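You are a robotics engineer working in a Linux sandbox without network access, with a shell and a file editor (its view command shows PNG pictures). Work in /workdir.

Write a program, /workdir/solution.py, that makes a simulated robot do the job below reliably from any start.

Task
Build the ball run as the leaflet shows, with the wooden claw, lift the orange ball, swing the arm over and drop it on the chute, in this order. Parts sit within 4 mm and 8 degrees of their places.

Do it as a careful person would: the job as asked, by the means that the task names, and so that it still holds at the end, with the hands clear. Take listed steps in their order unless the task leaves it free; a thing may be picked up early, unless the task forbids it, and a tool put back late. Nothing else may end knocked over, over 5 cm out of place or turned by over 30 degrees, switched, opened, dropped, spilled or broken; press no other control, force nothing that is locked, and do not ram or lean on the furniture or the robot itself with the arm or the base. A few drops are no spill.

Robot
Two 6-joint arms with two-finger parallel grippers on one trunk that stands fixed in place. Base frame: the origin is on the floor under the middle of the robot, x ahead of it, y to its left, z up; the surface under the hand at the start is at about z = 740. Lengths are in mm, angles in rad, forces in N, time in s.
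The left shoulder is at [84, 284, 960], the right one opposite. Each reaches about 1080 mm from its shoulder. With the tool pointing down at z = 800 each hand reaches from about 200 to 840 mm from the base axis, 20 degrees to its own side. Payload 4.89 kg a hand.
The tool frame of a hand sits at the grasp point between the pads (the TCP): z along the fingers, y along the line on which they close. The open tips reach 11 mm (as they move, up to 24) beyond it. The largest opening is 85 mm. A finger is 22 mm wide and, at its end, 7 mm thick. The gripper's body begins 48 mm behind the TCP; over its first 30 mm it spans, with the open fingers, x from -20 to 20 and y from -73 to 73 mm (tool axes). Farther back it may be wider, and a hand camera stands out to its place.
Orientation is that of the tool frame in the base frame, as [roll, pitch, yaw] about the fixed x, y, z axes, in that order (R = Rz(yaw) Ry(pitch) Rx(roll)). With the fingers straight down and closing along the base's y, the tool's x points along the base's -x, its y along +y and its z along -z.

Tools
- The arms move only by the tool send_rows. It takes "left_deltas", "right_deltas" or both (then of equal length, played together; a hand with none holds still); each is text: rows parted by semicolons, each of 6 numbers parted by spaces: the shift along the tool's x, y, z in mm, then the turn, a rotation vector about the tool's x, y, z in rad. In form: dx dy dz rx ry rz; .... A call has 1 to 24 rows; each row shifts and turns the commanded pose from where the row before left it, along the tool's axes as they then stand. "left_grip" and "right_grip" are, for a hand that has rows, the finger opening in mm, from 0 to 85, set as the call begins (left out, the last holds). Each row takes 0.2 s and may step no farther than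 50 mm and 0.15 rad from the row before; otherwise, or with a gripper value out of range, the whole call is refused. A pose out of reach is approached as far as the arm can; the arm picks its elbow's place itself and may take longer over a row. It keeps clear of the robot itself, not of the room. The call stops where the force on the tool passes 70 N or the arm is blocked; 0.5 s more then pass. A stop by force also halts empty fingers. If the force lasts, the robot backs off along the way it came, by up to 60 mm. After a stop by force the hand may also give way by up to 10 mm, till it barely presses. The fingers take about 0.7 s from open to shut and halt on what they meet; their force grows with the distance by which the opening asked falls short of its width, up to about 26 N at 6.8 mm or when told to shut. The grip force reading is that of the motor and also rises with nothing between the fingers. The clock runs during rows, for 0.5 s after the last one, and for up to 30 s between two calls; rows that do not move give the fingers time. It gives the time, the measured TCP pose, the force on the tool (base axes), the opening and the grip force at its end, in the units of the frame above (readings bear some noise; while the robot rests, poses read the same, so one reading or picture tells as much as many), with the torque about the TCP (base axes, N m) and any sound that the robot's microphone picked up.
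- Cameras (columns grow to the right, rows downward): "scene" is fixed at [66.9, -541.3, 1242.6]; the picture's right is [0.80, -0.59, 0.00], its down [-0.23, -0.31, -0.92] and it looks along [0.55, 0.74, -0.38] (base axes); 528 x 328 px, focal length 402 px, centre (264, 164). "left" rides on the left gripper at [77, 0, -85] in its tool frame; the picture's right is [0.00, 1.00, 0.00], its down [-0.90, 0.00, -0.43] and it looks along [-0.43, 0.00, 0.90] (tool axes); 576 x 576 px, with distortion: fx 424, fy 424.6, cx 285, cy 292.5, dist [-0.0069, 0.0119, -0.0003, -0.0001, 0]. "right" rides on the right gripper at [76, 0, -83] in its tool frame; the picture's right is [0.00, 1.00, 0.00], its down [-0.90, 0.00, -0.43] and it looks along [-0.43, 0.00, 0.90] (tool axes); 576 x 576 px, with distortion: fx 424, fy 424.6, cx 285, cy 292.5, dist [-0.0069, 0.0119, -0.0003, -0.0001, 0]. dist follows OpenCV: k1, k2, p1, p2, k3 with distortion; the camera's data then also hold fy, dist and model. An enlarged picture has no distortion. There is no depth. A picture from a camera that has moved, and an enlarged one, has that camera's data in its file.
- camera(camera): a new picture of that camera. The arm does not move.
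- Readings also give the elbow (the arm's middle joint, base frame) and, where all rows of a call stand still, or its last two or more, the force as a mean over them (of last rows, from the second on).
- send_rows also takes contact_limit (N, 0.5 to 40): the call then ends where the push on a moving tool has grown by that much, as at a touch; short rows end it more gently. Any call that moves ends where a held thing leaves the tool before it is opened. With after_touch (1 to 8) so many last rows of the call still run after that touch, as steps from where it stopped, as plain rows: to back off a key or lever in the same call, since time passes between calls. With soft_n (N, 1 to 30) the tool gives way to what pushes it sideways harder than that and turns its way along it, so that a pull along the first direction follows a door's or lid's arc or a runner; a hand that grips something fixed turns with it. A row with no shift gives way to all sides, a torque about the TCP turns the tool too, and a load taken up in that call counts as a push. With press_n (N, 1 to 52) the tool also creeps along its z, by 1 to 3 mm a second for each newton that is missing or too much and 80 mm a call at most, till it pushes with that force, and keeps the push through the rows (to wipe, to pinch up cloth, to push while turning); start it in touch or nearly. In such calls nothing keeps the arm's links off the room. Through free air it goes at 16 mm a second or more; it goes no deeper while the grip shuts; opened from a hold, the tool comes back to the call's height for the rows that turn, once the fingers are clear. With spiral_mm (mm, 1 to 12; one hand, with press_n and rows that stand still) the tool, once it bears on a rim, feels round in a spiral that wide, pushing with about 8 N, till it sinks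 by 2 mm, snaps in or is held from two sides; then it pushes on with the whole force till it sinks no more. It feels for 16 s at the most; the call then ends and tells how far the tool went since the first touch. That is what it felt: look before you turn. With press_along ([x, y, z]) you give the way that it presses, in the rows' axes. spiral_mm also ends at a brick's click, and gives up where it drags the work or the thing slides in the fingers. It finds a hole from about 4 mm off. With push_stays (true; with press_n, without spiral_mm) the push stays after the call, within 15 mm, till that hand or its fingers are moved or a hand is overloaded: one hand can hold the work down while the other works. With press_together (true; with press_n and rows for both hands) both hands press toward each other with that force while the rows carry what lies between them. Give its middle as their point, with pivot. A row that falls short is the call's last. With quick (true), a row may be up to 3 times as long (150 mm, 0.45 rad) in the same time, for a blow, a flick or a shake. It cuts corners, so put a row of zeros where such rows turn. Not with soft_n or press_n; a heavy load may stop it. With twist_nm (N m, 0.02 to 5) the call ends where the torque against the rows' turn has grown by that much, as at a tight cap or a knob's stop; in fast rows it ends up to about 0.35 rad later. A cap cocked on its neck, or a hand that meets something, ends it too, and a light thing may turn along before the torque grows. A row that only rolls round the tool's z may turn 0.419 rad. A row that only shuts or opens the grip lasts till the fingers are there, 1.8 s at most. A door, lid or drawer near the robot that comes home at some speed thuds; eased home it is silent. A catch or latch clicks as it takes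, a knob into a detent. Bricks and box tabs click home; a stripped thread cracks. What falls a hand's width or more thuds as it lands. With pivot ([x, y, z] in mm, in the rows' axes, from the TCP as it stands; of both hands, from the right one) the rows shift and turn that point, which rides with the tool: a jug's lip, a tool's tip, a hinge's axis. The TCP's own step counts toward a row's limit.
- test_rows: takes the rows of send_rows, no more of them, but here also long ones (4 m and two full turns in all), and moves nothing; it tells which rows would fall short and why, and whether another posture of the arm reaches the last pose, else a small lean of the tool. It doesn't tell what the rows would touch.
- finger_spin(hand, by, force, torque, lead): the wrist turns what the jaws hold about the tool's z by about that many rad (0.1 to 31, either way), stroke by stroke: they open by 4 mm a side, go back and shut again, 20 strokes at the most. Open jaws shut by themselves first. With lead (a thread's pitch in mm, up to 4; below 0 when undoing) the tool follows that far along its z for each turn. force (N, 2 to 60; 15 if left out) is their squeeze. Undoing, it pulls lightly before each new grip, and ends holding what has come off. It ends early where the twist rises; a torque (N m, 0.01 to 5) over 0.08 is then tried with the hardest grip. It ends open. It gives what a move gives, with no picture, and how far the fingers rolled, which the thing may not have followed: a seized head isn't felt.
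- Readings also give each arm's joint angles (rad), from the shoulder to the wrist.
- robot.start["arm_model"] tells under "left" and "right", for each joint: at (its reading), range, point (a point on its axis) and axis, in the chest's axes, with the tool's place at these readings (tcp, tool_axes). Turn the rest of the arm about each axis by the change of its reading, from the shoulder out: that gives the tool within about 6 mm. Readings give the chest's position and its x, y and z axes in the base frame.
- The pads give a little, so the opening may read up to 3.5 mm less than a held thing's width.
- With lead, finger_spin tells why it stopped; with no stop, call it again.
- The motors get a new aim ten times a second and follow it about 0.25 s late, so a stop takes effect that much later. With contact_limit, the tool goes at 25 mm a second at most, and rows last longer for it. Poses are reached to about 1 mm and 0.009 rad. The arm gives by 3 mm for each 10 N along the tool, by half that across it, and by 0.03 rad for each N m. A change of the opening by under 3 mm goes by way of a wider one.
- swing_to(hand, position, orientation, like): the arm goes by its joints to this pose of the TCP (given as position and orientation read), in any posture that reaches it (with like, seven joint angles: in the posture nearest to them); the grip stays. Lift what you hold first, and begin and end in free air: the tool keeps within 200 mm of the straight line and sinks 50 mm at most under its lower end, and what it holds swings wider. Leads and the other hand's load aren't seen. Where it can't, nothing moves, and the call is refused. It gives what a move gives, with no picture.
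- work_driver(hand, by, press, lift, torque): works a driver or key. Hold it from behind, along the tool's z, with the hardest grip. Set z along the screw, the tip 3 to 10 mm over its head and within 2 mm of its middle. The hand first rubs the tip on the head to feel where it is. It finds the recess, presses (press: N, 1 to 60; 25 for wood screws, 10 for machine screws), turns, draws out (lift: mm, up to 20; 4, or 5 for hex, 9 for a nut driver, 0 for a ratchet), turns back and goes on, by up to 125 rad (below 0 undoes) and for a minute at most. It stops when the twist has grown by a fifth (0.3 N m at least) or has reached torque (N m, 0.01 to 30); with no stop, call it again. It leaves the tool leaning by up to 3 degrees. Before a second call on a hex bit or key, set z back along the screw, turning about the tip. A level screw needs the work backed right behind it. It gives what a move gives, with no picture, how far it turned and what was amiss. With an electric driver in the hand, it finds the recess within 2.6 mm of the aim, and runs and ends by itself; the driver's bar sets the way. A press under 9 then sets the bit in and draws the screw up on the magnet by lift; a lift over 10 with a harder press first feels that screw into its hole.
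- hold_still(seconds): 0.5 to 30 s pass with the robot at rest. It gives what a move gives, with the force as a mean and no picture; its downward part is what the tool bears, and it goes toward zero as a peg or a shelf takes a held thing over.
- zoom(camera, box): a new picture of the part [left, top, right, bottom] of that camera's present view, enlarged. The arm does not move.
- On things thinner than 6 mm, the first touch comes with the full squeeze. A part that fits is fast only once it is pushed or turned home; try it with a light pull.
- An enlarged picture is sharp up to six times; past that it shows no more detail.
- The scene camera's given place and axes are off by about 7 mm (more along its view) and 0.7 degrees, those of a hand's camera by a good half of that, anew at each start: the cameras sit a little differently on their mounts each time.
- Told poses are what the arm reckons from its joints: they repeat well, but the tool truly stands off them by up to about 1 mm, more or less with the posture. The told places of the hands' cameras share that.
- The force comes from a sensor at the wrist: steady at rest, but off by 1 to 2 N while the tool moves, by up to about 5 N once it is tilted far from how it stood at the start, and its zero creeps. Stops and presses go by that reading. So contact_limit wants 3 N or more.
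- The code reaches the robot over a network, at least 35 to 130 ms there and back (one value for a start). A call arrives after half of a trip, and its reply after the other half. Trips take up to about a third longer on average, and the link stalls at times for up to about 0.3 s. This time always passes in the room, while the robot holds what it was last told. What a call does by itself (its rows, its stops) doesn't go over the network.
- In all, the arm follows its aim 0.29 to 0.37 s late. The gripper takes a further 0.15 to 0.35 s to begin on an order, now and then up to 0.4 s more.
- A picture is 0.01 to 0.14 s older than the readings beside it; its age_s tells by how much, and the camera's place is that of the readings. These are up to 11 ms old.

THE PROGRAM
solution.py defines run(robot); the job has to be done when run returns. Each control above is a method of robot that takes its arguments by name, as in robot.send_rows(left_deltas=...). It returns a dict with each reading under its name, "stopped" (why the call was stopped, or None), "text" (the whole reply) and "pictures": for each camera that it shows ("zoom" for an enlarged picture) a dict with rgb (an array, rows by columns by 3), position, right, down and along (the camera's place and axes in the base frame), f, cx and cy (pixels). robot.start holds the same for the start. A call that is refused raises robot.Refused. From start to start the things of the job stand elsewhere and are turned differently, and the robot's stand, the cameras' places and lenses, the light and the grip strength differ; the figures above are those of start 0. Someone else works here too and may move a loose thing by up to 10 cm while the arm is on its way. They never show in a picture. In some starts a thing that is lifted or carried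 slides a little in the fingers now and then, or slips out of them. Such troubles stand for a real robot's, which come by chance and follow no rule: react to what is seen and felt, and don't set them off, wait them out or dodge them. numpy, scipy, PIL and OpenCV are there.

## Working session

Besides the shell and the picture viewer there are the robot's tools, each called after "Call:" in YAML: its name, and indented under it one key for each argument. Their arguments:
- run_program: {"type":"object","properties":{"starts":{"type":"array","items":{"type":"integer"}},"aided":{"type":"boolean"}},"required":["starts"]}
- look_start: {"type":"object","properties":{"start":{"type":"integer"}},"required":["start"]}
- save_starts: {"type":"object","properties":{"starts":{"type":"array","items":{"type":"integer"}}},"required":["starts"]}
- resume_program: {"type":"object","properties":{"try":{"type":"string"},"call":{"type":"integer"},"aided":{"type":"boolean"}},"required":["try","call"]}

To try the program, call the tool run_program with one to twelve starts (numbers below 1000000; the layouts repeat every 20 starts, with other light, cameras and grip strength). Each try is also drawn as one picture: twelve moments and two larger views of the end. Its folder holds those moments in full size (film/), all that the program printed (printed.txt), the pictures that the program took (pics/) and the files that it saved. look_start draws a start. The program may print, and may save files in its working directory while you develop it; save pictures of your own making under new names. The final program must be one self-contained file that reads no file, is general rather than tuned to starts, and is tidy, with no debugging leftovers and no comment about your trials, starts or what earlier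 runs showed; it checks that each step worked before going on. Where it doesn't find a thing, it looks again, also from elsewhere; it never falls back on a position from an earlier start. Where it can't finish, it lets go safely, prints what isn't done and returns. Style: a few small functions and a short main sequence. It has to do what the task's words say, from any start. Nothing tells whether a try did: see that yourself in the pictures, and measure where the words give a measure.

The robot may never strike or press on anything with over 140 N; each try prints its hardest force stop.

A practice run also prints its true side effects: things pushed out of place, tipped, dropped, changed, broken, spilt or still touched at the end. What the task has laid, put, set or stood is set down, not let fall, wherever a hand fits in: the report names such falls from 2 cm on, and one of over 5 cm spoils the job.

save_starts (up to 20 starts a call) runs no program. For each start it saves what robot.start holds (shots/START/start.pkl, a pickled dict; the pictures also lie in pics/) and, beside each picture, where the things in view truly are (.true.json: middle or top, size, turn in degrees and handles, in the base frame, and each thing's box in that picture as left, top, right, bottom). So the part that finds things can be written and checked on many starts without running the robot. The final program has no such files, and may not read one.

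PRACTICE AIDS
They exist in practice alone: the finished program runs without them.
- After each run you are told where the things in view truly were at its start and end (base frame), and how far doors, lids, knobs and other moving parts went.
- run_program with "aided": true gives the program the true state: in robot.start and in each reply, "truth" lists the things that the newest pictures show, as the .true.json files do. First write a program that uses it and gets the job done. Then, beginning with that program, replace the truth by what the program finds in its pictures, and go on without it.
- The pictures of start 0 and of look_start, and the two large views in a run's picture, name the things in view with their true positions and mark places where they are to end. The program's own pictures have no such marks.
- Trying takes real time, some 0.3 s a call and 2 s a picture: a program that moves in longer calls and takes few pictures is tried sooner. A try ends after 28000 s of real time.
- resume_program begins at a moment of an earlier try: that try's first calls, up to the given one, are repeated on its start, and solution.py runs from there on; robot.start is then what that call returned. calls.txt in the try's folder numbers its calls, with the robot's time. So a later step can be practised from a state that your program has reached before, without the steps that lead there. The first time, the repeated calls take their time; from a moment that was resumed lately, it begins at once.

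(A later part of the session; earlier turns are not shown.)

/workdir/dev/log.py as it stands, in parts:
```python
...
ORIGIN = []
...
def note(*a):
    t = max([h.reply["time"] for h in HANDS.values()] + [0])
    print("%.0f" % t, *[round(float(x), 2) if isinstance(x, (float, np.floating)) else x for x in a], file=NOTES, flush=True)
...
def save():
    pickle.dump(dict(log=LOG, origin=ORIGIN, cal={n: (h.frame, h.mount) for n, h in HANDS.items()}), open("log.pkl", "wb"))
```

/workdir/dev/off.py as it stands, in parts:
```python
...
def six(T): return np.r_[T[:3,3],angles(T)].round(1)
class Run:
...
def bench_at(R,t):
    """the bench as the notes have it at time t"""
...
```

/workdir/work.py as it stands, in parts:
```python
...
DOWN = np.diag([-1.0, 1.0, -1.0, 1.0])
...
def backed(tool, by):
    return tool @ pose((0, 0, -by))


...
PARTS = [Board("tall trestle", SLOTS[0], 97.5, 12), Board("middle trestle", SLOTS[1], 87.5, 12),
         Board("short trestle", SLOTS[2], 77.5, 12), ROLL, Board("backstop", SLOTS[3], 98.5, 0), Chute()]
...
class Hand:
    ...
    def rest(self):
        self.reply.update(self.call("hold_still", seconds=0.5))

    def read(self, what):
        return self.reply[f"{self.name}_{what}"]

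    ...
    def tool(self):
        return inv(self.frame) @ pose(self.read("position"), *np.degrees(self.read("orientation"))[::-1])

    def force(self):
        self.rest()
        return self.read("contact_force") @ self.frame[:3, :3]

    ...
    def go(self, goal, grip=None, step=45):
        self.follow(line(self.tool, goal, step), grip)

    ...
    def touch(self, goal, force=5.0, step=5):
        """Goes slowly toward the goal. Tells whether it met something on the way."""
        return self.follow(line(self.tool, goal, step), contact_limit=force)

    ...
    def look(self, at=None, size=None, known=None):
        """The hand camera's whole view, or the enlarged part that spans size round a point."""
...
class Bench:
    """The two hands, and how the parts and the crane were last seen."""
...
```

```bash
cd /workdir; sed -n 800,1145p work.py; cat dev/log.py dev/t3.py dev/t5.py; ls runs/018_start67 runs/018_start67/pics | head -150
```

```text
        match = search(part, views[spot], spot, reach, [*rests, *odd_rests])
        note("search", part.name, views[spot][-2].index, np.round(spot), match.support, six(match.pose))
        if match.support > FAINTLY_SEEN and inspect(bench, part, match.pose):
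            return
    raise Trouble(f"the {part.name} is not to be seen")


def realign(bench, view):
    """Makes the hands' frame follow the deck, if the view shows that it has been pushed."""
    shifts = matrices(RANDOM.normal(0, 1, (300, 6)) * RANDOM.uniform(0, 25, (300, 1)) * DECK.play)
    match = climb(DECK, [view], shifts)
    note(" deck", view.index, match.support, six(match.pose), (apply(match.pose, SLOTS) - SLOTS)[[0, 3], :2].ravel())
    if match.support > PARTLY_SEEN and norm(apply(match.pose, SLOTS) - SLOTS, axis=1).max() > 2.5:
        for hand in bench.hands:
            hand.frame = hand.frame @ match.pose


def survey(bench):
    """Finds the deck, tunes both cameras on it and finds the parts that lie about."""
    find_deck(*bench.hands)
    for hand, other in permutations(bench.hands[::-1]):
        other.go(REST[other.name])
        calibrate(hand)
    boards = [part for part in PARTS if isinstance(part, Board)]
    bench.seen = {part: raised(pose(spot), part.half[2]) for part, spot in zip(boards, RACK)}
    for part in PARTS[::-1]:
        if part not in boards:
            locate(bench, part)


# ---------------------------------------------------------------- planning grasps

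STAGING_SPOTS = [(-310, -130, TABLE), (-310, -240, TABLE), (-320, -40, TABLE), (-380, -160, TABLE), (-150, -120, 0)]
WORKING_RANGE = {"left": (-260, 600), "right": (-900, 45)}
MOVE_COST = 6
LIFT = 30
Move = namedtuple("Move", "hand grasp goal")


def staging_places(bench, part):
    """Poses in which the part can be set down to be taken anew: for each way to turn it, at the first free spot."""
    for stance, yaw in product(part.stances, range(0, 360, 30)):
        places = (pose(spot, yaw) @ part.grounded(stance) for spot in STAGING_SPOTS)
        yield from islice((at for at in places if bench.distance(apply(raised(at, 20), part.points), part).min() > 18), 2)


def handling_costs(bench, hand, part, grasps, place):
    """For each grasp, what it costs to hold the part at the place, to come and to leave."""
    tools = place @ np.array([grasp.tool for grasp in grasps])
    around = np.array([tools, raised(tools, LIFT), *(backed(tools, by) for by in (20, 45, 70, 130))])
    crowding = (hand.side * tools[:, 1, 2] - 0.3).clip(0) * 8
    costs = hand.strain(around).max(axis=0) + crowding + (hand is bench.left)
    low, high = WORKING_RANGE[hand.name]
    possible = np.isfinite(costs) & (low < place[1, 3] < high)
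    balls = np.array([gripper_balls(grasp.opening) for grasp in grasps])
    room = np.zeros(len(grasps))
    room[possible] = bench.clearance(hand, around[:, possible], balls[possible], part).min(axis=0)
    return np.where(room > 1, costs + (8 - room).clip(0) / 3, np.inf)


def cheapest_chain(costs, fees):
    """The cost of the best chain of moves from the first place to the second, and the two ends of its first move.

    The table of costs runs over places, hands, the part's symmetries and its grasps; the ends are indices into it.
    """
    remaining = np.where(np.arange(len(costs)) == 1, 0, np.inf)
    for _ in range(5):
        onward = costs + remaining[:, None, None, None]
        through = costs + fees + onward.min(axis=(0, 2), keepdims=True)
        remaining[2:] = through[2:].min(axis=(1, 2, 3))
    hand, turn, kind = np.unravel_index(through[0].argmin(), fees.shape)
    place, last_turn = divmod(onward[:, hand, :, kind].argmin(), fees.shape[1])
    return through[0].min(), (0, hand, turn, kind), (place, hand, last_turn, kind)


def first_moves(bench, part, whim):
    """Moves that bring the part to its place, or nearer to it, the cheapest first. Whim shuffles them."""
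    kinds = list(part.grasps())
    grasps = [grasp._replace(tool=turn @ grasp.tool) for turn, grasp in product(part.symmetries, kinds)]
    shape = (len(bench.hands), len(part.symmetries), len(kinds))
    fees = RANDOM.uniform(MOVE_COST, MOVE_COST + whim, shape) + [grasp.cost for grasp in kinds]
    places, costs = [], np.empty((0, *shape))
    for more, limit in (([bench.seen[part], part.place], 2 * MOVE_COST), (list(staging_places(bench, part)), np.inf)):
        places += more
        added = [handling_costs(bench, hand, part, grasps, at) for at, hand in product(more, bench.hands)]
        costs = np.concatenate([costs, np.reshape(added, (-1, *shape))])
        for _ in range(12):
            cost, first, last = cheapest_chain(costs, fees)
            if cost >= limit:
                break
            (_, hand, turn, kind), (place, _, last_turn, _) = first, last
            goal = places[place] @ part.symmetries[last_turn] @ inv(part.symmetries[turn])
            note("plan", cost, bench.hands[hand].name, kinds[kind].opening, six(places[0] @ part.symmetries[turn] @ kinds[kind].tool @ DOWN).round(), "->", six(goal @ part.symmetries[turn] @ kinds[kind].tool @ DOWN).round())
            yield Move(bench.hands[hand], grasps[turn * len(kinds) + kind], goal)
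            costs[first] = costs[last] = np.inf


def plan(bench, part, whim):
    """The best move for which there is a clear way there, across and back."""
    for move in first_moves(bench, part, whim):
        hand, grasp, goal = move
        origin, end = bench.seen[part] @ grasp.tool, goal @ grasp.tool
        with suppress(Trouble):
            bench.route(hand, hand.tool, backed(origin, 130), grasp.opening)
            bench.route(hand, raised(origin, LIFT), raised(end, part.depth + 18), grasp.width, part, inv(grasp.tool))
            bench.route(hand, backed(end, 80), hand.vantage(goal[:3, 3]), 85)
            return move
    raise Trouble(f"no grasp fits the {part.name}")


# ---------------------------------------------------------------- building

def pick(bench, hand, part, grasp, by_feel):
    """Takes the part, by feel or if a last look shows it still there, and lifts it free."""
    at = bench.seen[part]
    tool = at @ grasp.tool
    hand.go(backed(tool, 45), step=30)
    if not (by_feel or shows(part, bench.glance(part), at, FAINTLY_SEEN)):
        raise Trouble(f"the {part.name} has been moved")
    hand.touch(backed(tool, -grasp.feel), 4)
    depth = (inv(tool) @ hand.tool)[2, 3]
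    if depth < (-2 if grasp.feel else -5):
        raise Trouble(f"the fingers met something on their way to the {part.name}")
    if grasp.feel:
        hand.settle(backed(tool, -max(depth - 1 - tip_length(grasp.width) + tip_length(grasp.opening), 0)))
    hand.squeeze(grasp.width)
    note(" grip", depth, hand.read("opening"), hand.read("contact_force"), true(part.name))
    if not hand.holds(grasp.width):
        raise Trouble(f"the fingers missed the {part.name}")
    hold = inv(hand.tool) @ at
    hand.go(raised(hand.tool, LIFT), step=12)
    bench.seen[part] = hand.tool @ hold


def carry(bench, hand, part, goal):
    tool = goal @ inv(bench.seen[part]) @ hand.tool
    bench.travel(hand, raised(tool, part.depth + 18), load=part, watched=goal[:3, 3])


def find_hold(bench, hand, part, grasp):
    """Looks how the part hangs in the fingers, in which it may have slid."""
    if not hand.holds(grasp.width):
        raise Trouble(f"the {part.name} slipped out")
    at = bench.seen[part]
    views = bench.glance(part)
    match = refine(part, views, at, lambda spots: np.tanh(norm(spots - at[:3, 3], axis=-1) / 6) ** 2 / 25)
    note(" glance", views[0].index, match.support, six(match.pose), "was", six(at), true(part.name))
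    return inv(hand.tool) @ (match.pose if match.support > 0.08 and shows(part, views, match.pose, PARTLY_SEEN) else at)


def set_down(bench, hand, part, grasp, goal):
    """Lowers the held part until it bears. Where it has to fit in and bears too early, it feels round for the way."""
    for tries_left in (2, 1, 0):
        hold = find_hold(bench, hand, part, grasp)
        realign(bench, bench.other(hand).look())
        tool = goal @ inv(hold)
        if not hand.touch(raised(tool, part.depth + 4)):
            hand.settle(raised(tool, part.depth + 4))
            hand.touch(raised(tool, -12), 4, 2)
        note(" touch", hand.tool[:3, 3] - tool[:3, 3], true(part.name))
        if part.seated(goal) and hand.tool[2, 3] > tool[2, 3] + 2.5:
            hand.follow([hand.tool] * 3, press_n=6, spiral_mm=4, press_along=list(-hand.tool[2, :3]))
            note(" spiral", hand.tool[:3, 3] - tool[:3, 3], true(part.name))
        if not (part.seated(goal) and hand.tool[2, 3] > tool[2, 3] + 4 and tries_left):
            break
        hand.go(raised(hand.tool, 18), step=12)
        bench.seen[part] = hand.tool @ hold
    bench.seen[part] = goal


def shift(bench, part, move, by_feel):
    """Moves the part to its place or to a staging place. After trouble, it puts back what it still holds."""
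    hand, grasp, goal = move
    origin = bench.seen[part] @ grasp.tool
    bench.travel(hand, backed(origin, 130), grasp.opening, watched=bench.seen[part][:3, 3])
    try:
        pick(bench, hand, part, grasp, by_feel)
        carry(bench, hand, part, goal)
        set_down(bench, hand, part, grasp, goal)
    except Trouble:
        hand.touch(hand.tool)
        if hand.holds(grasp.width):
            with suppress(Trouble):
                bench.travel(hand, raised(origin, LIFT), load=part)
            hand.touch(raised(hand.tool, -150), 4)
        raise
    finally:
        hand.release(grasp.opening)


def review(bench, others):
    """Makes sure that the other parts are still where they were."""
    for part in others:
        at = bench.seen[part]
        if not shows(part, bench.watch(at[:3, 3], part.span, without=part), at, FAINTLY_SEEN):
            (fit if part.seated(at) else locate)(bench, part)


def fit(bench, part):
    """Works on the part until it is seen to sit in its place."""
    poses = []
    for attempt in range(14):
        locate(bench, part)
        if part.seated(bench.seen[part]):
            return
        repeats = sum(within(bench.seen[part], at, 20, 20) for at in poses)
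        poses.append(bench.seen[part])
        if repeats == 2:
            review(bench, [other for other in PARTS if other is not part])
        try:
            shift(bench, part, plan(bench, part, 4 * repeats + attempt / 3), by_feel=repeats > 1)
        except Trouble as trouble:
            note("TROUBLE", trouble, true(part.name))
    raise Trouble(f"the {part.name} would not go into its place")


# ---------------------------------------------------------------- working the crane

def expect_ball(bench, at, radius, where):
    """Makes sure that a camera sees enough of the ball's colour round a point."""
    for hand in bench.hands:
        view = hand.look(at, 200)
        red, green, blue = cv2.GaussianBlur(np.float32(view.rgb), (0, 0), 2).transpose(2, 0, 1)
        rows, columns = np.nonzero((red > 70) & (green < 0.5 * red) & (green - blue > 0.15 * (red - blue)))
        scale = view.focal / norm(view.camera[:3, 3] - at)
        area = np.sum(norm(np.c_[columns, rows] - view.project(at), axis=1) < radius * scale) / scale ** 2
        note(" orange", view.index, where, area)
        if area > 60:
            return
    raise Trouble(f"the ball is not {where}")


def read_crane(bench):
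    """Measures the crane's angles."""
    middle = np.array([-60, -60, 130])
    bench.face(bench.left, middle)
    bench.face(bench.right, middle - (0, 110, 0))
    views = [hand.look(middle, 340) for hand in bench.hands]

    def best(part, frame, states, blur):
        shares = scorer(part, views, middle, blur)(np.array([frame(state) for state in states]))
        return states[shares.argmax()], shares.max()

    state, _ = best(BOOM, Crane.boom, [Crane(*pair, 0) for pair in product(range(0, 91, 2), range(0, 37, 2))], 2)
    offsets = product(np.arange(-2.5, 2.6, 0.25), repeat=2)
    state, share = best(BOOM, Crane.boom, [Crane(state.swing + a, state.lift + b, 0) for a, b in offsets], 0.6)
    bench.crane, _ = best(LEVER, Crane.lever, [state._replace(claw=claw) for claw in np.arange(-2, 25, 0.5)], 1)
    note("crane", views[0].index, bench.crane, share, _, true("turret", "boom", "wooden claw", "orange ball"))
    if share < PARTLY_SEEN:
        raise Trouble("the crane is not to be made out")


def take_handle(hand, width):
    """Shuts the fingers on a handle, then gives way along their line until they no longer push it."""
    unloaded = hand.force()
    hand.squeeze(width)
    for _ in range(3):
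        push = (hand.force() - unloaded) @ hand.tool[:3, 1]
        note(" push", push)
        if abs(push) > 1.2:
            hand.follow([hand.tool @ pose((0, np.clip(push / 4, -2, 2), 0))] * 2)
    return hand.holds(width)


def move_handle(bench, goal):
    """Takes the red handle to work the claw, or else the blue one, and leads it along its arc."""
    hand, start = bench.left, bench.crane
    handle, width = (Crane.red, 13) if goal.claw != start.claw else (Crane.blue, 16)
    hand.go(backed(handle(start), 90), 36)
    hand.go(backed(handle(start), 28), step=25)
    try:
        if not hand.touch(handle(start)) and take_handle(hand, width):
            given_way = pose((hand.tool - handle(start))[:3, 3])
            note(" shut", given_way[:3, 3], true("turret", "boom", "wooden claw"))
            states = np.linspace(start, goal, int(np.abs(np.subtract(goal, start)).max() / 3) + 3)
            hand.follow([given_way @ handle(Crane(*state)) for state in states], contact_limit=15)
        note(" handle", hand.read("opening"), hand.read("contact_force"), true("turret", "boom", "wooden claw"))
    finally:
        hand.release(36)


def set_crane(bench, joint, angle, tolerance, lag=0.0, **others):
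    """Works one joint of the crane until it is seen to stand at the angle. Each new try allows for the last miss."""
    for attempt in range(5):
        miss = angle - getattr(bench.crane, joint)
        if abs(miss) <= tolerance:
            return
        aim = angle + lag + (np.clip(miss, -3, 3) if attempt else 0)
        with suppress(Trouble):
            move_handle(bench, bench.crane._replace(**{joint: aim}, **others))
        read_crane(bench)
    raise Trouble(f"the crane's {joint} would not go to {angle} degrees")


def lift_ball(bench):
    read_crane(bench)
    expect_ball(bench, TEE, 14, "on its tee")
    set_crane(bench, "claw", 22, 3)
    set_crane(bench, "lift", 0, 1.8, lag=-1, swing=-1)
    set_crane(bench, "claw", 0, 3, lag=-1)
    set_crane(bench, "lift", 32, 2, lag=0.5)
    expect_ball(bench, bench.crane.ball(), 18, "in the claw")


def swing_over(bench):
    set_crane(bench, "swing", 90, 1.5, lag=4.5)
    set_crane(bench, "lift", 31, 3, swing=92)
    expect_ball(bench, bench.crane.ball(), 18, "in the claw")


def drop_ball(bench):
    set_crane(bench, "claw", 22, 5)
    cup = ROLL.place[:3, 3] + (0, 0, 10)
    bench.face_both(cup)
    expect_ball(bench, cup, 40, "in the tape roll at the run's end")


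# ---------------------------------------------------------------- the job

def let_go(bench):
    """Opens both hands, and draws back one that is still down among the parts."""
    for hand in bench.hands:
        with suppress(Trouble):
            if hand.tool[2, 3] < 220:
                hand.release(min(hand.read("opening") + 14, 85))
            hand.grip(85)


def run(robot):
    bench = Bench(robot)
    steps = {"find the kit": survey,
             **{f"fit the {part.name}": partial(fit, part=part) for part in PARTS},
             "lift the ball with the claw": lift_ball,
             "swing the arm over": swing_over,
             "drop the ball on the chute": drop_ball}
    for done, step in enumerate(steps.values()):
        try:
            step(bench)
        except Trouble as trouble:
            let_go(bench)
            print(f"Stopped: {trouble}. Not done: {', '.join(list(steps)[done:])}.")
            return
    print("The ball run is built, and the ball has rolled down the chute into the tape roll.")

import pickle, sys, time
np.set_printoptions(precision=2, suppress=True, linewidth=220)
LOG = []
ORIGIN = []
NOTES = open('notes.txt', 'w')
HANDS = {}
def note(*a):
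    t = max([h.reply["time"] for h in HANDS.values()] + [0])
    print("%.0f" % t, *[round(float(x), 2) if isinstance(x, (float, np.floating)) else x for x in a], file=NOTES, flush=True)
def six(T): return np.r_[T[:3, 3], angles(T)].round(1)
def truths():
    r = max((h.reply for h in HANDS.values()), key=lambda r: r["time"])
    return {t["name"]: t for t in r.get("truth", [])}
def true(*names):
    T = truths()
    if not T: return ""
    o = ORIGIN[0]
    return "TRUE " + " ".join(str(t["now"]) if "now" in t else "%s y%d t%d" % ((t["centre"] - o).astype(int), t["yaw"], t["tilt"]) for n in names for k, t in T.items() if n in k)
_init, _look, _follow = Hand.__init__, Hand.look, Hand.follow
def init(s, robot, name, reply): _init(s, robot, name, reply); HANDS[name] = s; reply.pop("arm_model", 0); ORIGIN.extend(np.array(t["centre"]) + (170, 0, -50) for t in reply.get("truth", []) if t["name"] == "orange ball")
def look(s, *a, **k):
    v = _look(s, *a, **k); f = sys._getframe(1); tag = []
    while f and f.f_code.co_name != "run": tag.append(f.f_code.co_name); f = f.f_back
    LOG.append(dict(tag="/".join(tag[::-1]), hand=s.name, time=s.reply["time"], focal=v.focal, centre=v.centre, told=v.told, camera=v.camera,
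        tools={n: h.tool for n, h in HANDS.items()}, openings={n: h.read("opening") for n, h in HANDS.items()}, frame=s.frame, mount=s.mount, truth=truths()))
    v.index = len(LOG) - 1
    return v
def follow(s, poses, grip=None, **o):
    try: return _follow(s, poses, grip, **o)
    finally:
        ex = {k: s.reply.pop(k) for k in list(s.reply) if not k.startswith(("left", "right", "chest", "stopped")) and k not in ("text", "time", "truth", "pictures") and "so far" not in k}
        if s.reply["stopped"] or ex: note("  .", s.name, s.tool[:3, 3].round(1), s.read("opening"), (s.reply["stopped"] or "").split(": ", 1)[-1][:60], ex or "")
Hand.__init__, Hand.look, Hand.follow = init, look, follow
def save():
    pickle.dump(dict(log=LOG, origin=ORIGIN, cal={n: (h.frame, h.mount) for n, h in HANDS.items()}), open("log.pkl", "wb"))
_run = run
def run(robot):
    try: _run(robot)
    finally: save()
# deliberate drops, to practise the recovery
DROP = dict(left=None, todo=set(), rng=None)
_f2, _carry, _travel = Hand.follow, carry, Bench.travel
def follow2(s, poses, grip=None, **o):
    if DROP["left"] is not None and s is DROP["hand"]:
        d = np.cumsum(norm(np.diff(np.array([s.tool, *poses])[:, :3, 3], axis=0), axis=1))
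        if d[-1] >= DROP["left"]:
            k = int(np.searchsorted(d, DROP["left"])); DROP["left"] = None
            if k: _f2(s, poses[:k], **o)
            let_fall(s, line(s.tool, poses[k], 4))
        DROP["left"] -= d[-1]
    return _f2(s, poses, grip, **o)
def let_fall(s, poses):
    _f2(s, poses, s.read("opening") + 8); _f2(s, [s.tool] * 3); note("DROPPED at", s.tool[:3, 3].round()); s.grip(0)
    raise Trouble("dropped on purpose")
def carry(bench, hand, part, goal):
    armed = part in DROP["todo"] and part.seated(goal)
    if armed:
        DROP["todo"].discard(part); DROP["hand"] = hand
        DROP["left"] = DROP["rng"].uniform(0.0, 1.3) * gap(bench.seen[part], goal)[0]
    try: _carry(bench, hand, part, goal)
    finally: DROP["left"] = None
    if armed:
        hand.go(pose((*DROP["rng"].normal(0, 4, 2), DROP["rng"].uniform(0, 25))) @ hand.tool); let_fall(hand, [hand.tool] * 3)
Hand.follow = follow2
def run(robot):
    DROP["rng"] = np.random.default_rng(int(np.asarray(robot.start["pictures"]["left"]["rgb"], int).sum()) + SEED)
    DROP["todo"] = {PARTS[i] for i in WHICH}
    try:
        bench = Bench(robot); survey(bench)
        for part in PARTS:
            try: fit(bench, part); note("FITTED", part.name, true(part.name))
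            except Trouble as e: note("FAILED", e, true(part.name)); bench.seen.setdefault(part, pose((-400, 500, 0))); globals().update(review=lambda *a: None)
        if CRANE: lift_ball(bench); swing_over(bench); drop_ball(bench); note("DONE")
    except Trouble as e: note("GAVE UP", e); print(e)
    finally: save()
runs/018_start67:
calls.txt
film
film.png
log.pkl
notes.txt
pics
printed.txt
solution.py

runs/018_start67/pics:
000_left.json
000_left.png
000_right.json
000_right.png
000_scene.json
000_scene.png
005_zoom.json
005_zoom.png
010_zoom.json
010_zoom.png
014_zoom.json
014_zoom.png
018_zoom.json
018_zoom.png
022_zoom.json
022_zoom.png
027_zoom.json
027_zoom.png
031_zoom.json
031_zoom.png
035_zoom.json
035_zoom.png
039_zoom.json
039_zoom.png
044_zoom.json
044_zoom.png
046_zoom.json
046_zoom.png
051_zoom.json
051_zoom.png
053_zoom.json
053_zoom.png
058_zoom.json
058_zoom.png
060_zoom.json
060_zoom.png
065_zoom.json
065_zoom.png
067_zoom.json
067_zoom.png
072_zoom.json
072_zoom.png
075_zoom.json
075_zoom.png
078_zoom.json
078_zoom.png
080_zoom.json
080_zoom.png
085_zoom.json
085_zoom.png
088_zoom.json
088_zoom.png
093_zoom.json
093_zoom.png
095_zoom.json
095_zoom.png
107_zoom.json
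107_zoom.png
109_zoom.json
109_zoom.png
111_zoom.json
111_zoom.png
123_zoom.json
123_zoom.png
125_zoom.json
125_zoom.png
130_zoom.json
130_zoom.png
132_zoom.json
132_zoom.png
137_zoom.json
137_zoom.png
139_zoom.json
139_zoom.png
149_zoom.json
149_zoom.png
151_zoom.json
151_zoom.png
153_zoom.json
153_zoom.png
161_zoom.json
161_zoom.png
163_zoom.json
163_zoom.png
165_zoom.json
165_zoom.png
178_zoom.json
178_zoom.png
180_zoom.json
180_zoom.png
185_zoom.json
185_zoom.png
187_zoom.json
187_zoom.png
192_zoom.json
192_zoom.png
194_zoom.json
194_zoom.png
202_zoom.json
202_zoom.png
204_zoom.json
204_zoom.png
206_zoom.json
206_zoom.png
216_zoom.json
216_zoom.png
218_zoom.json
218_zoom.png
222_zoom.json
222_zoom.png
224_zoom.json
224_zoom.png
229_zoom.json
229_zoom.png
231_zoom.json
231_zoom.png
241_zoom.json
241_zoom.png
243_zoom.json
243_zoom.png
245_zoom.json
245_zoom.png
255_zoom.json
255_zoom.png
257_zoom.json
257_zoom.png
261_zoom.json
261_zoom.png
263_zoom.json
263_zoom.png
276_zoom.json
276_zoom.png
278_zoom.json
278_zoom.png
280_zoom.json
280_zoom.png
289_zoom.json
289_zoom.png
292_zoom.json
```

```bash
cd /workdir; awk '$1>=529 && $1<=800' runs/018_start67/notes.txt | cut -c1-230 | tr -s ' '; cat dev/off.py | head -80; cat runs/018_start67/printed.txt
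```

```text
529 inspect backstop 67 0.39 [-154.2 -545.7 48.9 -0. 0.1 -0.3] TRUE [-155 -545 49] y0 t0 [0.38, 0.18, 0.28, 0.2]
529 plan 6.44 right 20 [-157. -545. 95. 0. -22. -0.] -> [ -3. -436. 96. 0. -22. 0.]
547 grip 0.13 6.1 [-0.1, -0.4, 1.4] TRUE [-155 -545 49] y0 t0
556 . right [ -78.7 -490. 125.1] 0.0 the force on the tool changed by as much as was asked; the c 
560 TROUBLE the backstop slipped or met something on its way TRUE [ -83 -444 7] y-1 t90
566 inspect backstop 71 0.08 [ -55.8 -512.2 100.5 92.2 60.3 92.2] TRUE [ -83 -444 7] y-1 t90 [0.07, 0.08, 0.06, 0.07]
574 search backstop 73 [ -76. -490. 20.] 0.39 [ -82.7 -444.5 6.1 179.3 6.5 90. ]
587 inspect backstop 75 0.46 [ -82.6 -444.3 6.6 179.2 7.4 89.9] TRUE [ -83 -444 7] y-1 t90 [0.46, 0.18, 0.33, 0.11]
587 plan 27.65 right 64 [ -85. -436. 26. -94. -20. 8.] -> [-293. -250. 43. -30. 70. 0.]
616 . right [ -84.1 -434.9 29.9] 64.0 the force on the tool changed by as much as was asked; the c 
620 TROUBLE the fingers met something on their way to the backstop TRUE [ -83 -444 7] y-1 t90
633 inspect backstop 79 0.48 [ -82.5 -444.5 6.3 179.3 7.5 89.9] TRUE [ -83 -444 7] y-1 t90 [0.48, 0.19, 0.35, 0.13]
633 plan 30.75 right 70 [ -85. -452. 26. -95. -32. 9.] -> [-292. -250. 27. -30. 58. -0.]
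663 . right [ -85.8 -446.4 36.3] 70.5 the force on the tool changed by as much as was asked; the c 
667 TROUBLE the fingers met something on their way to the backstop TRUE [ -83 -444 7] y-1 t90
680 inspect backstop 83 0.46 [ -82.6 -444.7 6.2 179.2 7.2 89.9] TRUE [ -83 -444 7] y-1 t90 [0.46, 0.18, 0.34, 0.13]
718 plan 33.6 right 64 [ -85. -453. 26. -95. -32. 8.] -> [-292. -250. 27. -30. 58. 0.]
740 . right [ -84.9 -454.6 25.7] 64.4 the force on the tool changed by as much as was asked; the c 
746 grip 1.69 56.0 [-1.0, -0.6, 4.7] TRUE [ -85 -441 6] y-1 t90
748 SHORT (np.float64(145.28469485878682), np.float64(15.657895779851422)) [-343.2 -44.8 335.7 -80.3 -19.1 0. ] [0.253, 0.337, 0.0, 1.419, 2.077, 1.159, -0.876] ['time: 748.2', 'left_position: [670.8, 23.6, 1110.0]']
748 . left [-213. -106.1 355.7] 85.1 the held thing left the tool; the commanded pose is now the 
753 TROUBLE the left hand stopped in row 1 (right hand): the held thing left the tool; the commanded pose is now the measured one TRUE [ -83 -444 7] y-1 t90
765 inspect backstop 95 0.48 [ -82.3 -443.9 6.4 179.5 7.3 89.9] TRUE [ -83 -444 7] y-1 t90 [0.48, 0.15, 0.35, 0.13]
765 plan 37.52 right 70 [ -85. -452. 27. -95. -32. 8.] -> [ 0. -456. 42. -90. 58. 0.]
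789 . right [ -86. -445.6 36.5] 70.5 the force on the tool changed by as much as was asked; the c 
793 TROUBLE the fingers met something on their way to the backstop TRUE [ -83 -444 7] y-1 t90
"""offline helpers"""
import sys, glob, pickle, numpy as np, cv2, types
sys.path.insert(0,'/workdir')
import work as W
from work import *
np.set_printoptions(precision=2,suppress=True,linewidth=200)
def six(T): return np.r_[T[:3,3],angles(T)].round(1)
class Run:
    def __init__(s,d):
        s.dir=d; D=pickle.load(open(d+'/log.pkl','rb')); s.log=D['log']; s.cal=D['cal']; s.origin=D['origin'][0] if D['origin'] else None
        s.files=sorted(glob.glob(d+'/pics/*_zoom.png'),key=lambda f:int(f.split('/')[-1].split('_')[0]))[-len(s.log):]
    def view(s,i,cal=True):
        L=s.log[i]; t=L['told']
        pic=dict(rgb=cv2.imread(s.files[i])[:,:,::-1].copy(),f=L['focal'],cx=L['centre'][0],cy=L['centre'][1],position=t[:3,3],right=t[:3,0],down=t[:3,1],along=t[:3,2])
        f,m=s.cal[L['hand']] if cal else (L['frame'],L['mount'])
        v=W.View(pic,types.SimpleNamespace(frame=f,mount=m)); v.index=i; v.log=L; return v
    def idx(s,tag,hand=None): return [i for i,L in enumerate(s.log) if tag in L['tag'] and hand in (None,L['hand'])]
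    def true(s,i,name):
        for k,t in s.log[i]['truth'].items():
            if name in k: return np.array(t['centre'])-s.origin,t.get('yaw'),t.get('tilt')
def part(n): return [p for p in PARTS if n in p.name][0]
def draw(v,p=None,T=None,sc=1.0,txt=''):
    im=cv2.resize(v.rgb[:,:,::-1],None,fx=sc,fy=sc,interpolation=cv2.INTER_CUBIC if sc>1 else cv2.INTER_AREA).copy()
    if p is not None and T is not None:
        e=p.edges; eye=apply(inv(T),v.camera[:3,3]); f=sum(((eye-e[:,0])*e[:,k]).sum(1)>0 for k in (2,3)); ok=(f>=e[:,4,0])&(f<=e[:,4,1])
        for u in v.project(apply(T,e[ok,0])): cv2.circle(im,tuple(np.clip(np.round(((u+.5)*sc-.5)*16),-1e6,1e6).astype(int).tolist()),12,(255,255,0),-1,cv2.LINE_AA,4)
    im=cv2.rotate(im,cv2.ROTATE_180); cv2.putText(im,txt,(4,14),0,.45,(0,255,0),1); return im
def tile(ims,cols,out='/tmp/a.png'):
    ims=list(ims)+[np.zeros_like(ims[0])]*(-len(ims)%cols)
    cv2.imwrite(out,np.vstack([np.hstack(ims[i:i+cols]) for i in range(0,len(ims),cols)]))
def tilt(T): return np.degrees(np.arccos(np.clip(T[2,2],-1,1)))
def ortho(v,T,xr,yr,sc,grid=10):
    xs=np.arange(xr[0],xr[1],1/sc);ys=np.arange(yr[1],yr[0],-1/sc)
    P=apply(T,np.stack([*np.meshgrid(xs,ys),np.zeros((len(ys),len(xs)))],-1)); uv=v.project(P).astype(np.float32)
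    im=cv2.remap(v.rgb[:,:,::-1],uv[...,0],uv[...,1],cv2.INTER_CUBIC); im=(255*(im/255.)**0.7).astype(np.uint8); o=im.copy()
    X=range(int(np.ceil(xr[0]/grid))*grid,xr[1],grid);Y=range(int(np.ceil(yr[0]/grid))*grid,yr[1],grid)
    for x in X: u=int(round((x-xr[0])*sc));cv2.line(o,(u,0),(u,9999),(255,255,0),1)
    for y in Y: u=int(round((yr[1]-y)*sc));cv2.line(o,(0,u),(9999,u),(255,255,0),1)
    im=cv2.addWeighted(im,.7,o,.3,0)
    for x in X: cv2.putText(im,str(x),(int((x-xr[0])*sc)-8,10),0,.35,(0,255,255))
    for y in Y: cv2.putText(im,str(y),(0,int((yr[1]-y)*sc)+4),0,.35,(0,255,255))
    return im
def boxes(v,B,sc=1.5):
    im=cv2.resize(v.rgb[:,:,::-1],None,fx=sc,fy=sc,interpolation=cv2.INTER_CUBIC).copy()
    for lo,hi in B:
        C=np.array(list(product(*zip(lo,hi))),float); U=np.clip(v.project(C)*sc,-1e4,1e4).astype(int)
        for i in range(8):
            for b in (1,2,4):
                if not i&b: cv2.line(im,tuple(U[i].tolist()),tuple(U[i|b].tolist()),(255,255,0),1,cv2.LINE_AA)
    return cv2.rotate(im,cv2.ROTATE_180)
import re
W.note=lambda *a: print('   ',*[round(float(x),2) if isinstance(x,(float,np.floating)) else x for x in a]); W.six=six; W.true=lambda *a:''
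def bench_at(R,t):
    """the bench as the notes have it at time t"""
    s=int(R.dir.split('start')[1]); b=Bench(types.SimpleNamespace(start=pickle.load(open('/workdir/shots/%d/start.pkl'%(s%20),'rb'))))
    for h in b.hands: h.frame,h.mount=R.cal[h.name]
    b.seen={p:raised(pose(q),p.half[2]) for p,q in zip([p for p in PARTS if isinstance(p,Board)],RACK)}
    for l in open(R.dir+'/notes.txt'):
        m=re.match(r'(\d+) inspect (\D+) (\d+) (\S+) \[(.*?)\]',l)
        if m and int(m[1])<=t and float(m[4])>=.26: b.part=part(m[2]); b.i=int(m[3]); b.seen[b.part]=b.part.plain(matrices(np.array(m[5].split(),float)))
    return b
Stopped: the backstop would not go into its place. Not done: fit the backstop, fit the chute, lift the ball with the claw, swing the arm over, drop the ball on the chute.
```

View /workdir/runs/018_start67/film.png

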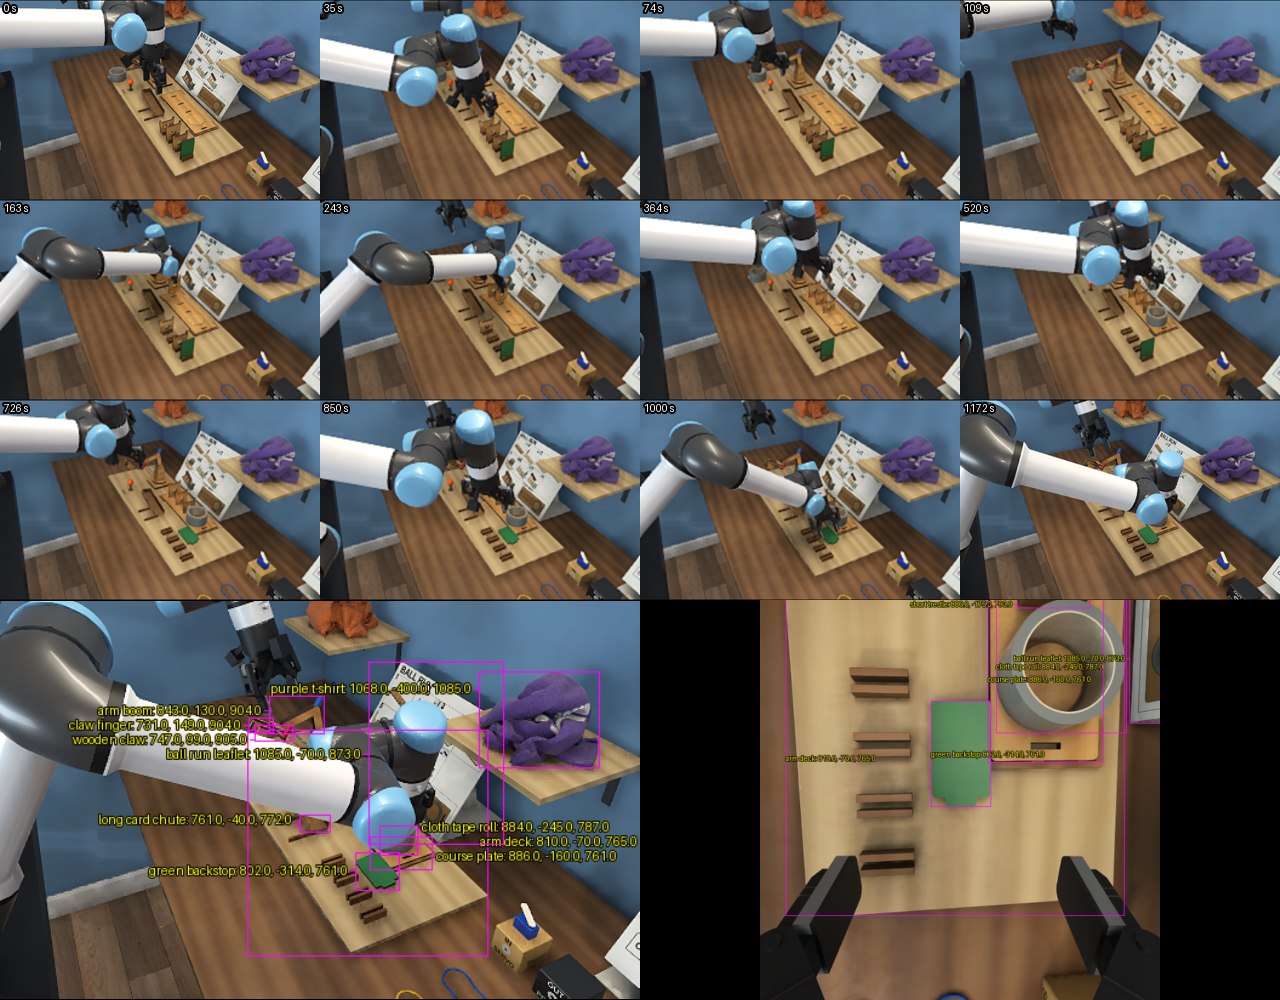

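```bash
cd /workdir; ls dev; awk 'NR>=275 && NR<=345' runs/018_start67/calls.txt | cut -c1-150; for f in dev/t4.py dev/t2.py; do echo "== $f"; head -30 $f; done
```

```text
base.py
c1.py
e1.py
e2.py
e3.py
e4.py
ed.py
geo.py
k2.py
kin.py
log.py
m1.py
m2.py
m3.py
m4.py
n.sh
off.py
p3.py
reg.py
sheet.py
t1.py
t2.py
t3.py
t4.py
t5.py
v.py
work_013.py
work_017.py
275 565.3 s hold_still
276 565.4 s zoom
277 566.5 s hold_still
278 566.5 s zoom
279 572.4 s hold_still
280 572.5 s zoom
281 573.5 s hold_still
282 573.6 s zoom
283 584.6 s send_rows
284 585.6 s hold_still
285 585.7 s zoom
286 586.8 s hold_still
287 586.8 s zoom
288 601.1 s send_rows
289 606.6 s send_rows
290 608.9 s send_rows
291 610.6 s send_rows
292 611.6 s hold_still
293 611.7 s zoom
294 612.8 s hold_still
295 612.8 s zoom
296 616.4 s send_rows
297 617.2 s send_rows
298 618.5 s send_rows
299 620.5 s send_rows
300 626.0 s send_rows
301 628.3 s send_rows
302 630.5 s send_rows
303 631.6 s hold_still
304 631.6 s zoom
305 632.7 s hold_still
306 632.7 s zoom
307 647.2 s send_rows
308 652.7 s send_rows
309 655.6 s send_rows
310 657.3 s send_rows
311 658.4 s hold_still
312 658.4 s zoom
313 659.5 s hold_still
314 659.6 s zoom
315 662.8 s send_rows
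316 663.7 s send_rows
317 665.0 s send_rows
318 666.9 s send_rows
319 672.4 s send_rows
320 675.3 s send_rows
321 677.9 s send_rows
322 679.0 s hold_still
323 679.0 s zoom
324 680.1 s hold_still
325 680.1 s zoom
326 688.4 s send_rows
327 691.4 s send_rows
328 692.4 s hold_still
329 692.5 s zoom
330 693.5 s hold_still
331 693.6 s zoom
332 695.0 s send_rows
333 696.5 s send_rows
334 697.6 s hold_still
335 697.6 s zoom
336 698.7 s hold_still
337 698.8 s zoom
338 700.2 s send_rows
339 702.4 s send_rows
340 703.5 s hold_still
341 703.5 s zoom
342 704.6 s hold_still
343 704.6 s zoom
344 706.1 s send_rows
345 707.4 s send_rows
== dev/t4.py
def run(robot):
    try:
        bench = Bench(robot); find_deck(*bench.hands)
        for hand, other in permutations(bench.hands[::-1]):
            other.go(REST[other.name]); calibrate(hand)
        lift_ball(bench); swing_over(bench); note("DONE")
    except Trouble as e: note("GAVE UP", e); print(e)
    finally: save()
== dev/t2.py
def watch_pose(hand, at):
    offset, low, high = {"left": ((-170, 294), (-360, -200), (-130, 330)), "right": ((-260, -218), (-360, -680), (-130, -120))}[hand.name]
    eye = np.r_[np.clip(np.add(at[:2], offset), low, high), 390]
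    x, y, z = at - eye
    tool = pointing(eye, np.degrees(np.arctan2(y, x)), np.degrees(np.arctan2(np.hypot(x, y), -z)) - 21)
    return tool @ pose(-CAMERA[:3, 3])
def watch(hand, at):
    goal = watch_pose(hand, np.array(at, float)); hand.follow(hand.line(goal, 48), 85)
    if gap(hand.tool, goal)[0] > 5: note("SHORT", hand.name, at, gap(hand.tool, goal))
def both(hands, at, size, what):
    at = np.array(at, float)
    for h in sorted(hands, key=lambda h: (h.tool[1, 3] - watch_pose(h, at)[1, 3]) * (1 if h.name == "left" else -1)): watch(h, at)
    for h in hands: h.look(at, size); LOG[-1]["tag"] = what
def where(name):
    for L in LOG[::-1]:
        for k, t in L["truth"].items():
            if name in k: return t["centre"] - ORIGIN[0]
def main(robot):
    reply = dict(robot.start); left, right = hands = Hand(robot, "left", reply), Hand(robot, "right", reply)
    find_deck(left, right); note(six(right.frame), ORIGIN[0])
    left.go(REST["left"]); calibrate(right); right.go(REST["right"]); left.frame = right.frame; calibrate(left)
    both(hands, (-170, -220, 20), 2000, "wideA")
    both(hands, where("chute"), 260, "near chute")
    both(hands, (-170, 110, 20), 2000, "wideB")
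    both(hands, where("roll"), 190, "near roll")
    both(hands, (-70, 0, 130), 330, "crane")
    rng = np.random.default_rng(int(robot.start["left_position"][0] * 10))
    for name, y0, top, slot in [("tall", -435, 85, 0), ("short", -380, 65, 2), ("backstop", -545, 98, 3)]:
        g = pointing((-3, 0, top - 3), 0, 22)
        home, place = pose((-155, y0, 0)), pose(SLOTS[slot] - (0, 0, 8.5))
```

```bash
cd /workdir; cat > dev/res.py <<'E'
"""python dev/res.py RUNDIR TIME BODYFILE -> solution.py for resume_program"""
import sys; sys.path.insert(0,'/workdir/dev')
from off import *
R=Run(sys.argv[1]); b=bench_at(R,float(sys.argv[2]))
S=dict(hands={h.name:(h.frame.tolist(),h.mount.tolist(),h.shoulder.tolist(),{k:float(h.lens[k]) for k in('f','cx','cy')}) for h in b.hands},seen={p.name:T.tolist() for p,T in b.seen.items()},origin=None if R.origin is None else R.origin.tolist())
t='''
STATE=%r
def resumed(robot):
    import types
    start=dict(robot.start); start["pictures"]={n:dict(v[3],rgb=np.zeros((576,576,3))) for n,v in STATE["hands"].items()}
    start["chest position"]=(0,0,0); start["arm_model"]={n:dict(point=[v[2]]) for n,v in STATE["hands"].items()}
    if STATE["origin"]: ORIGIN.append(np.array(STATE["origin"]))
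    b=Bench(types.SimpleNamespace(start=start))
    for h in b.hands: h.robot=robot; h.frame,h.mount=map(np.array,STATE["hands"][h.name][:2])
    b.seen={p:np.array(STATE["seen"][p.name]) for p in PARTS if p.name in STATE["seen"]}
    b.left.rest(); return b
def run(robot):
    try: body(resumed(robot),robot)
    except Trouble as e: note("GAVE UP",e)
    finally: save()
'''%S
open('/workdir/solution.py','w').write(open('/workdir/work.py').read()+open('/workdir/dev/log.py').read()+t+open(sys.argv[3]).read())
E
cat > /tmp/b.py <<'E'
def body(b,robot):
    h=b.right
    note(six(h.tool@DOWN),h.force(),h.read("wrist_torque"))
    b.left.look(h.tool[:3,3],220); h.look(); robot.zoom(camera="scene",box=[280,100,500,320])
    for k in range(4):
        s=h.touch(backed(h.tool,-5),4); note(s,six(h.tool@DOWN),h.read("contact_force"),h.force(),h.read("wrist_torque"),h.reply["text"][-300:] if k==0 else "")
    h.go(backed(h.tool,40)); note(six(h.tool@DOWN),h.force(),h.read("wrist_torque"))
E
python dev/res.py runs/018_start67 663 /tmp/b.py
```

```text
(no output)
```

Call:
resume_program:
  try: "018_start67"
  call: 315
  aided: true

```text
start 67: the program ran to its end; ended at 678 s after 17 calls; force stops 0; side effects: none; picture: runs/019_start67/film.png
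truly, at the start (base frame, mm): tall trestle middle [730.0, -305.0, 802.0], turned 0.0 degrees; middle trestle middle [730.0, -360.0, 797.0], turned 0.0 degrees; short trestle middle [730.0, -250.0, 793.0], turned 0.0 degrees; long card chute middle [761.0, -40.0, 772.0], turned -96.0 degrees; cloth tape roll middle [696.0, 277.0, 778.0], turned -122.0 degrees; green backstop middle [730.0, -415.0, 803.0], turned 0.0 degrees; wooden claw middle [748.0, 99.0, 910.0], turned to 0.0 degrees (shut 0.0, open 22.0); orange ball middle [715.0, 130.0, 804.0], turned 90.0 degrees; claw finger middle [733.0, 148.0, 910.0], turned to 0.0 degrees (shut 0.0, open 22.0); arm boom middle [845.0, 130.0, 905.0], turned to 34.8 degrees (shut 0.0, open 35.0)
truly, at the end (base frame, mm): middle trestle middle [886.0, -106.0, 798.0], turned 0.0 degrees; short trestle middle [886.0, -176.0, 793.0], turned 0.0 degrees; long card chute middle [761.0, -40.0, 772.0], turned -96.0 degrees; cloth tape roll middle [884.0, -245.0, 787.0], turned 164.0 degrees; green backstop middle [802.0, -314.0, 761.0], turned -1.0 degrees; wooden claw middle [747.0, 99.0, 906.0], turned to 0.8 degrees (shut 0.0, open 22.0); orange ball middle [715.0, 130.0, 804.0], turned 90.0 degrees; course plate middle [886.0, -160.0, 761.0], turned -90.0 degrees; arm deck middle [810.0, -70.0, 765.0], turned -90.0 degrees; claw finger middle [731.0, 148.0, 906.0], turned to 0.8 degrees (shut 0.0, open 22.0); arm boom middle [843.0, 130.0, 904.0], turned to 33.4 degrees (shut 0.0, open 35.0); ball run leaflet middle [1085.0, -70.0, 873.0], turned -90.0 degrees; purple t-shirt middle [1068.0, -400.0, 1085.0], its own corners (two of the hem, then the upper outer ends) [[1119.0, -411.0, 1052.0], [1113.0, -374.0, 1051.0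], [1041.0, -341.0, 1051.0], [1074.0, -512.0, 1057.0]], the middle of its top edge [1019.0, -413.0, 1051.0], 17% lying open; arm turret middle [885.0, 130.0, 796.0], turned to 0.0 degrees (shut 0.0, open 90.0)
truly, parts that move: wooden claw turns from 0 (shut) to 22 (open) degrees: 0 at the start, 0 to 0.8 on the way, 0.8 at the end; claw finger turns from 0 (shut) to 22 (open) degrees: 0 at the start, 0 to 0.8 on the way, 0.8 at the end; arm boom turns from 0 (shut) to 35 (open) degrees: 34.8 at the start, 33.4 to 34.8 on the way, 33.4 at the end; arm turret turns from 0 (shut) to 90 (open) degrees: 0 at the start, 0 to 0 on the way, 0 at the end
```

```bash
cd /workdir; cat runs/019_start67/notes.txt | tr -s ' '; ls runs/019_start67/pics | tail; python - <<'E'
import cv2,glob,numpy as np
f=sorted(glob.glob('/workdir/runs/019_start67/pics/*_zoom.png'))[-3:]
ims=[cv2.resize(cv2.imread(x),(520,520)) for x in f]
ims[0]=cv2.rotate(ims[0],cv2.ROTATE_180)
cv2.imwrite('/tmp/a.png',np.hstack(ims))
E
```

```text
665 [ -86. -446. 36.4 -95.5 -31.8 8.5] [-0.8 -0.3 3.1] [0.28, -0.02, 0.13]
668 . right [ -86.1 -446.3 36.3] 70.5 the force on the tool changed by as much as was asked; the c 
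669 True [ -86.1 -446.3 36.3 -95.5 -31.8 8.5] [-0.8, -0.7, 2.8] [-1.3 -0.8 2.8] [0.33, -0.1, 0.16] , -0.97, 2.83]
right_wrist_torque: [0.33, -0.1, 0.16]
right_opening: 70.5
right_grasp_force: 0.0
right_joint angles: [0.136, 0.883, 0.0, 1.342, 2.253, 2.143, 1.756]
right_elbow: [385.0, -368.0, 1230.0]
chest position: [0.0, -0.0, 959.9]
chest axes: [[1.0, 0.0, 0.0], [0.0, 1.0, 0.0], [0.0, 0.0, 1.0]]
671 . right [ -85.8 -446.4 36.3] 70.5 the force on the tool changed by as much as was asked; the c 
672 True [ -85.8 -446.4 36.3 -95.5 -31.8 8.4] [-1.2, -0.2, 2.4] [-1.5 -0.31 2.2 ] [0.24, -0.09, 0.17] 
673 . right [ -85.8 -446.5 36.3] 70.5 the force on the tool changed by as much as was asked; the c 
674 True [ -85.8 -446.5 36.3 -95.5 -31.8 8.5] [-1.2, -0.2, 2.9] [-1.3 -0.8 2.4] [0.29, -0.09, 0.15] 
675 . right [ -85.8 -446.5 36.3] 70.5 the force on the tool changed by as much as was asked; the c 
676 True [ -85.8 -446.5 36.3 -95.5 -31.8 8.5] [-1.5, -0.8, 1.9] [-1.8 -0.81 2.1 ] [0.28, -0.16, 0.19] 
678 [ -90.8 -424.8 69.9 -95.5 -31.8 8.6] [-1.3 -0.8 1.6] [0.27, -0.12, 0.16]
364_zoom.json
364_zoom.png
366_zoom.json
366_zoom.png
367_zoom.json
367_zoom.png
```

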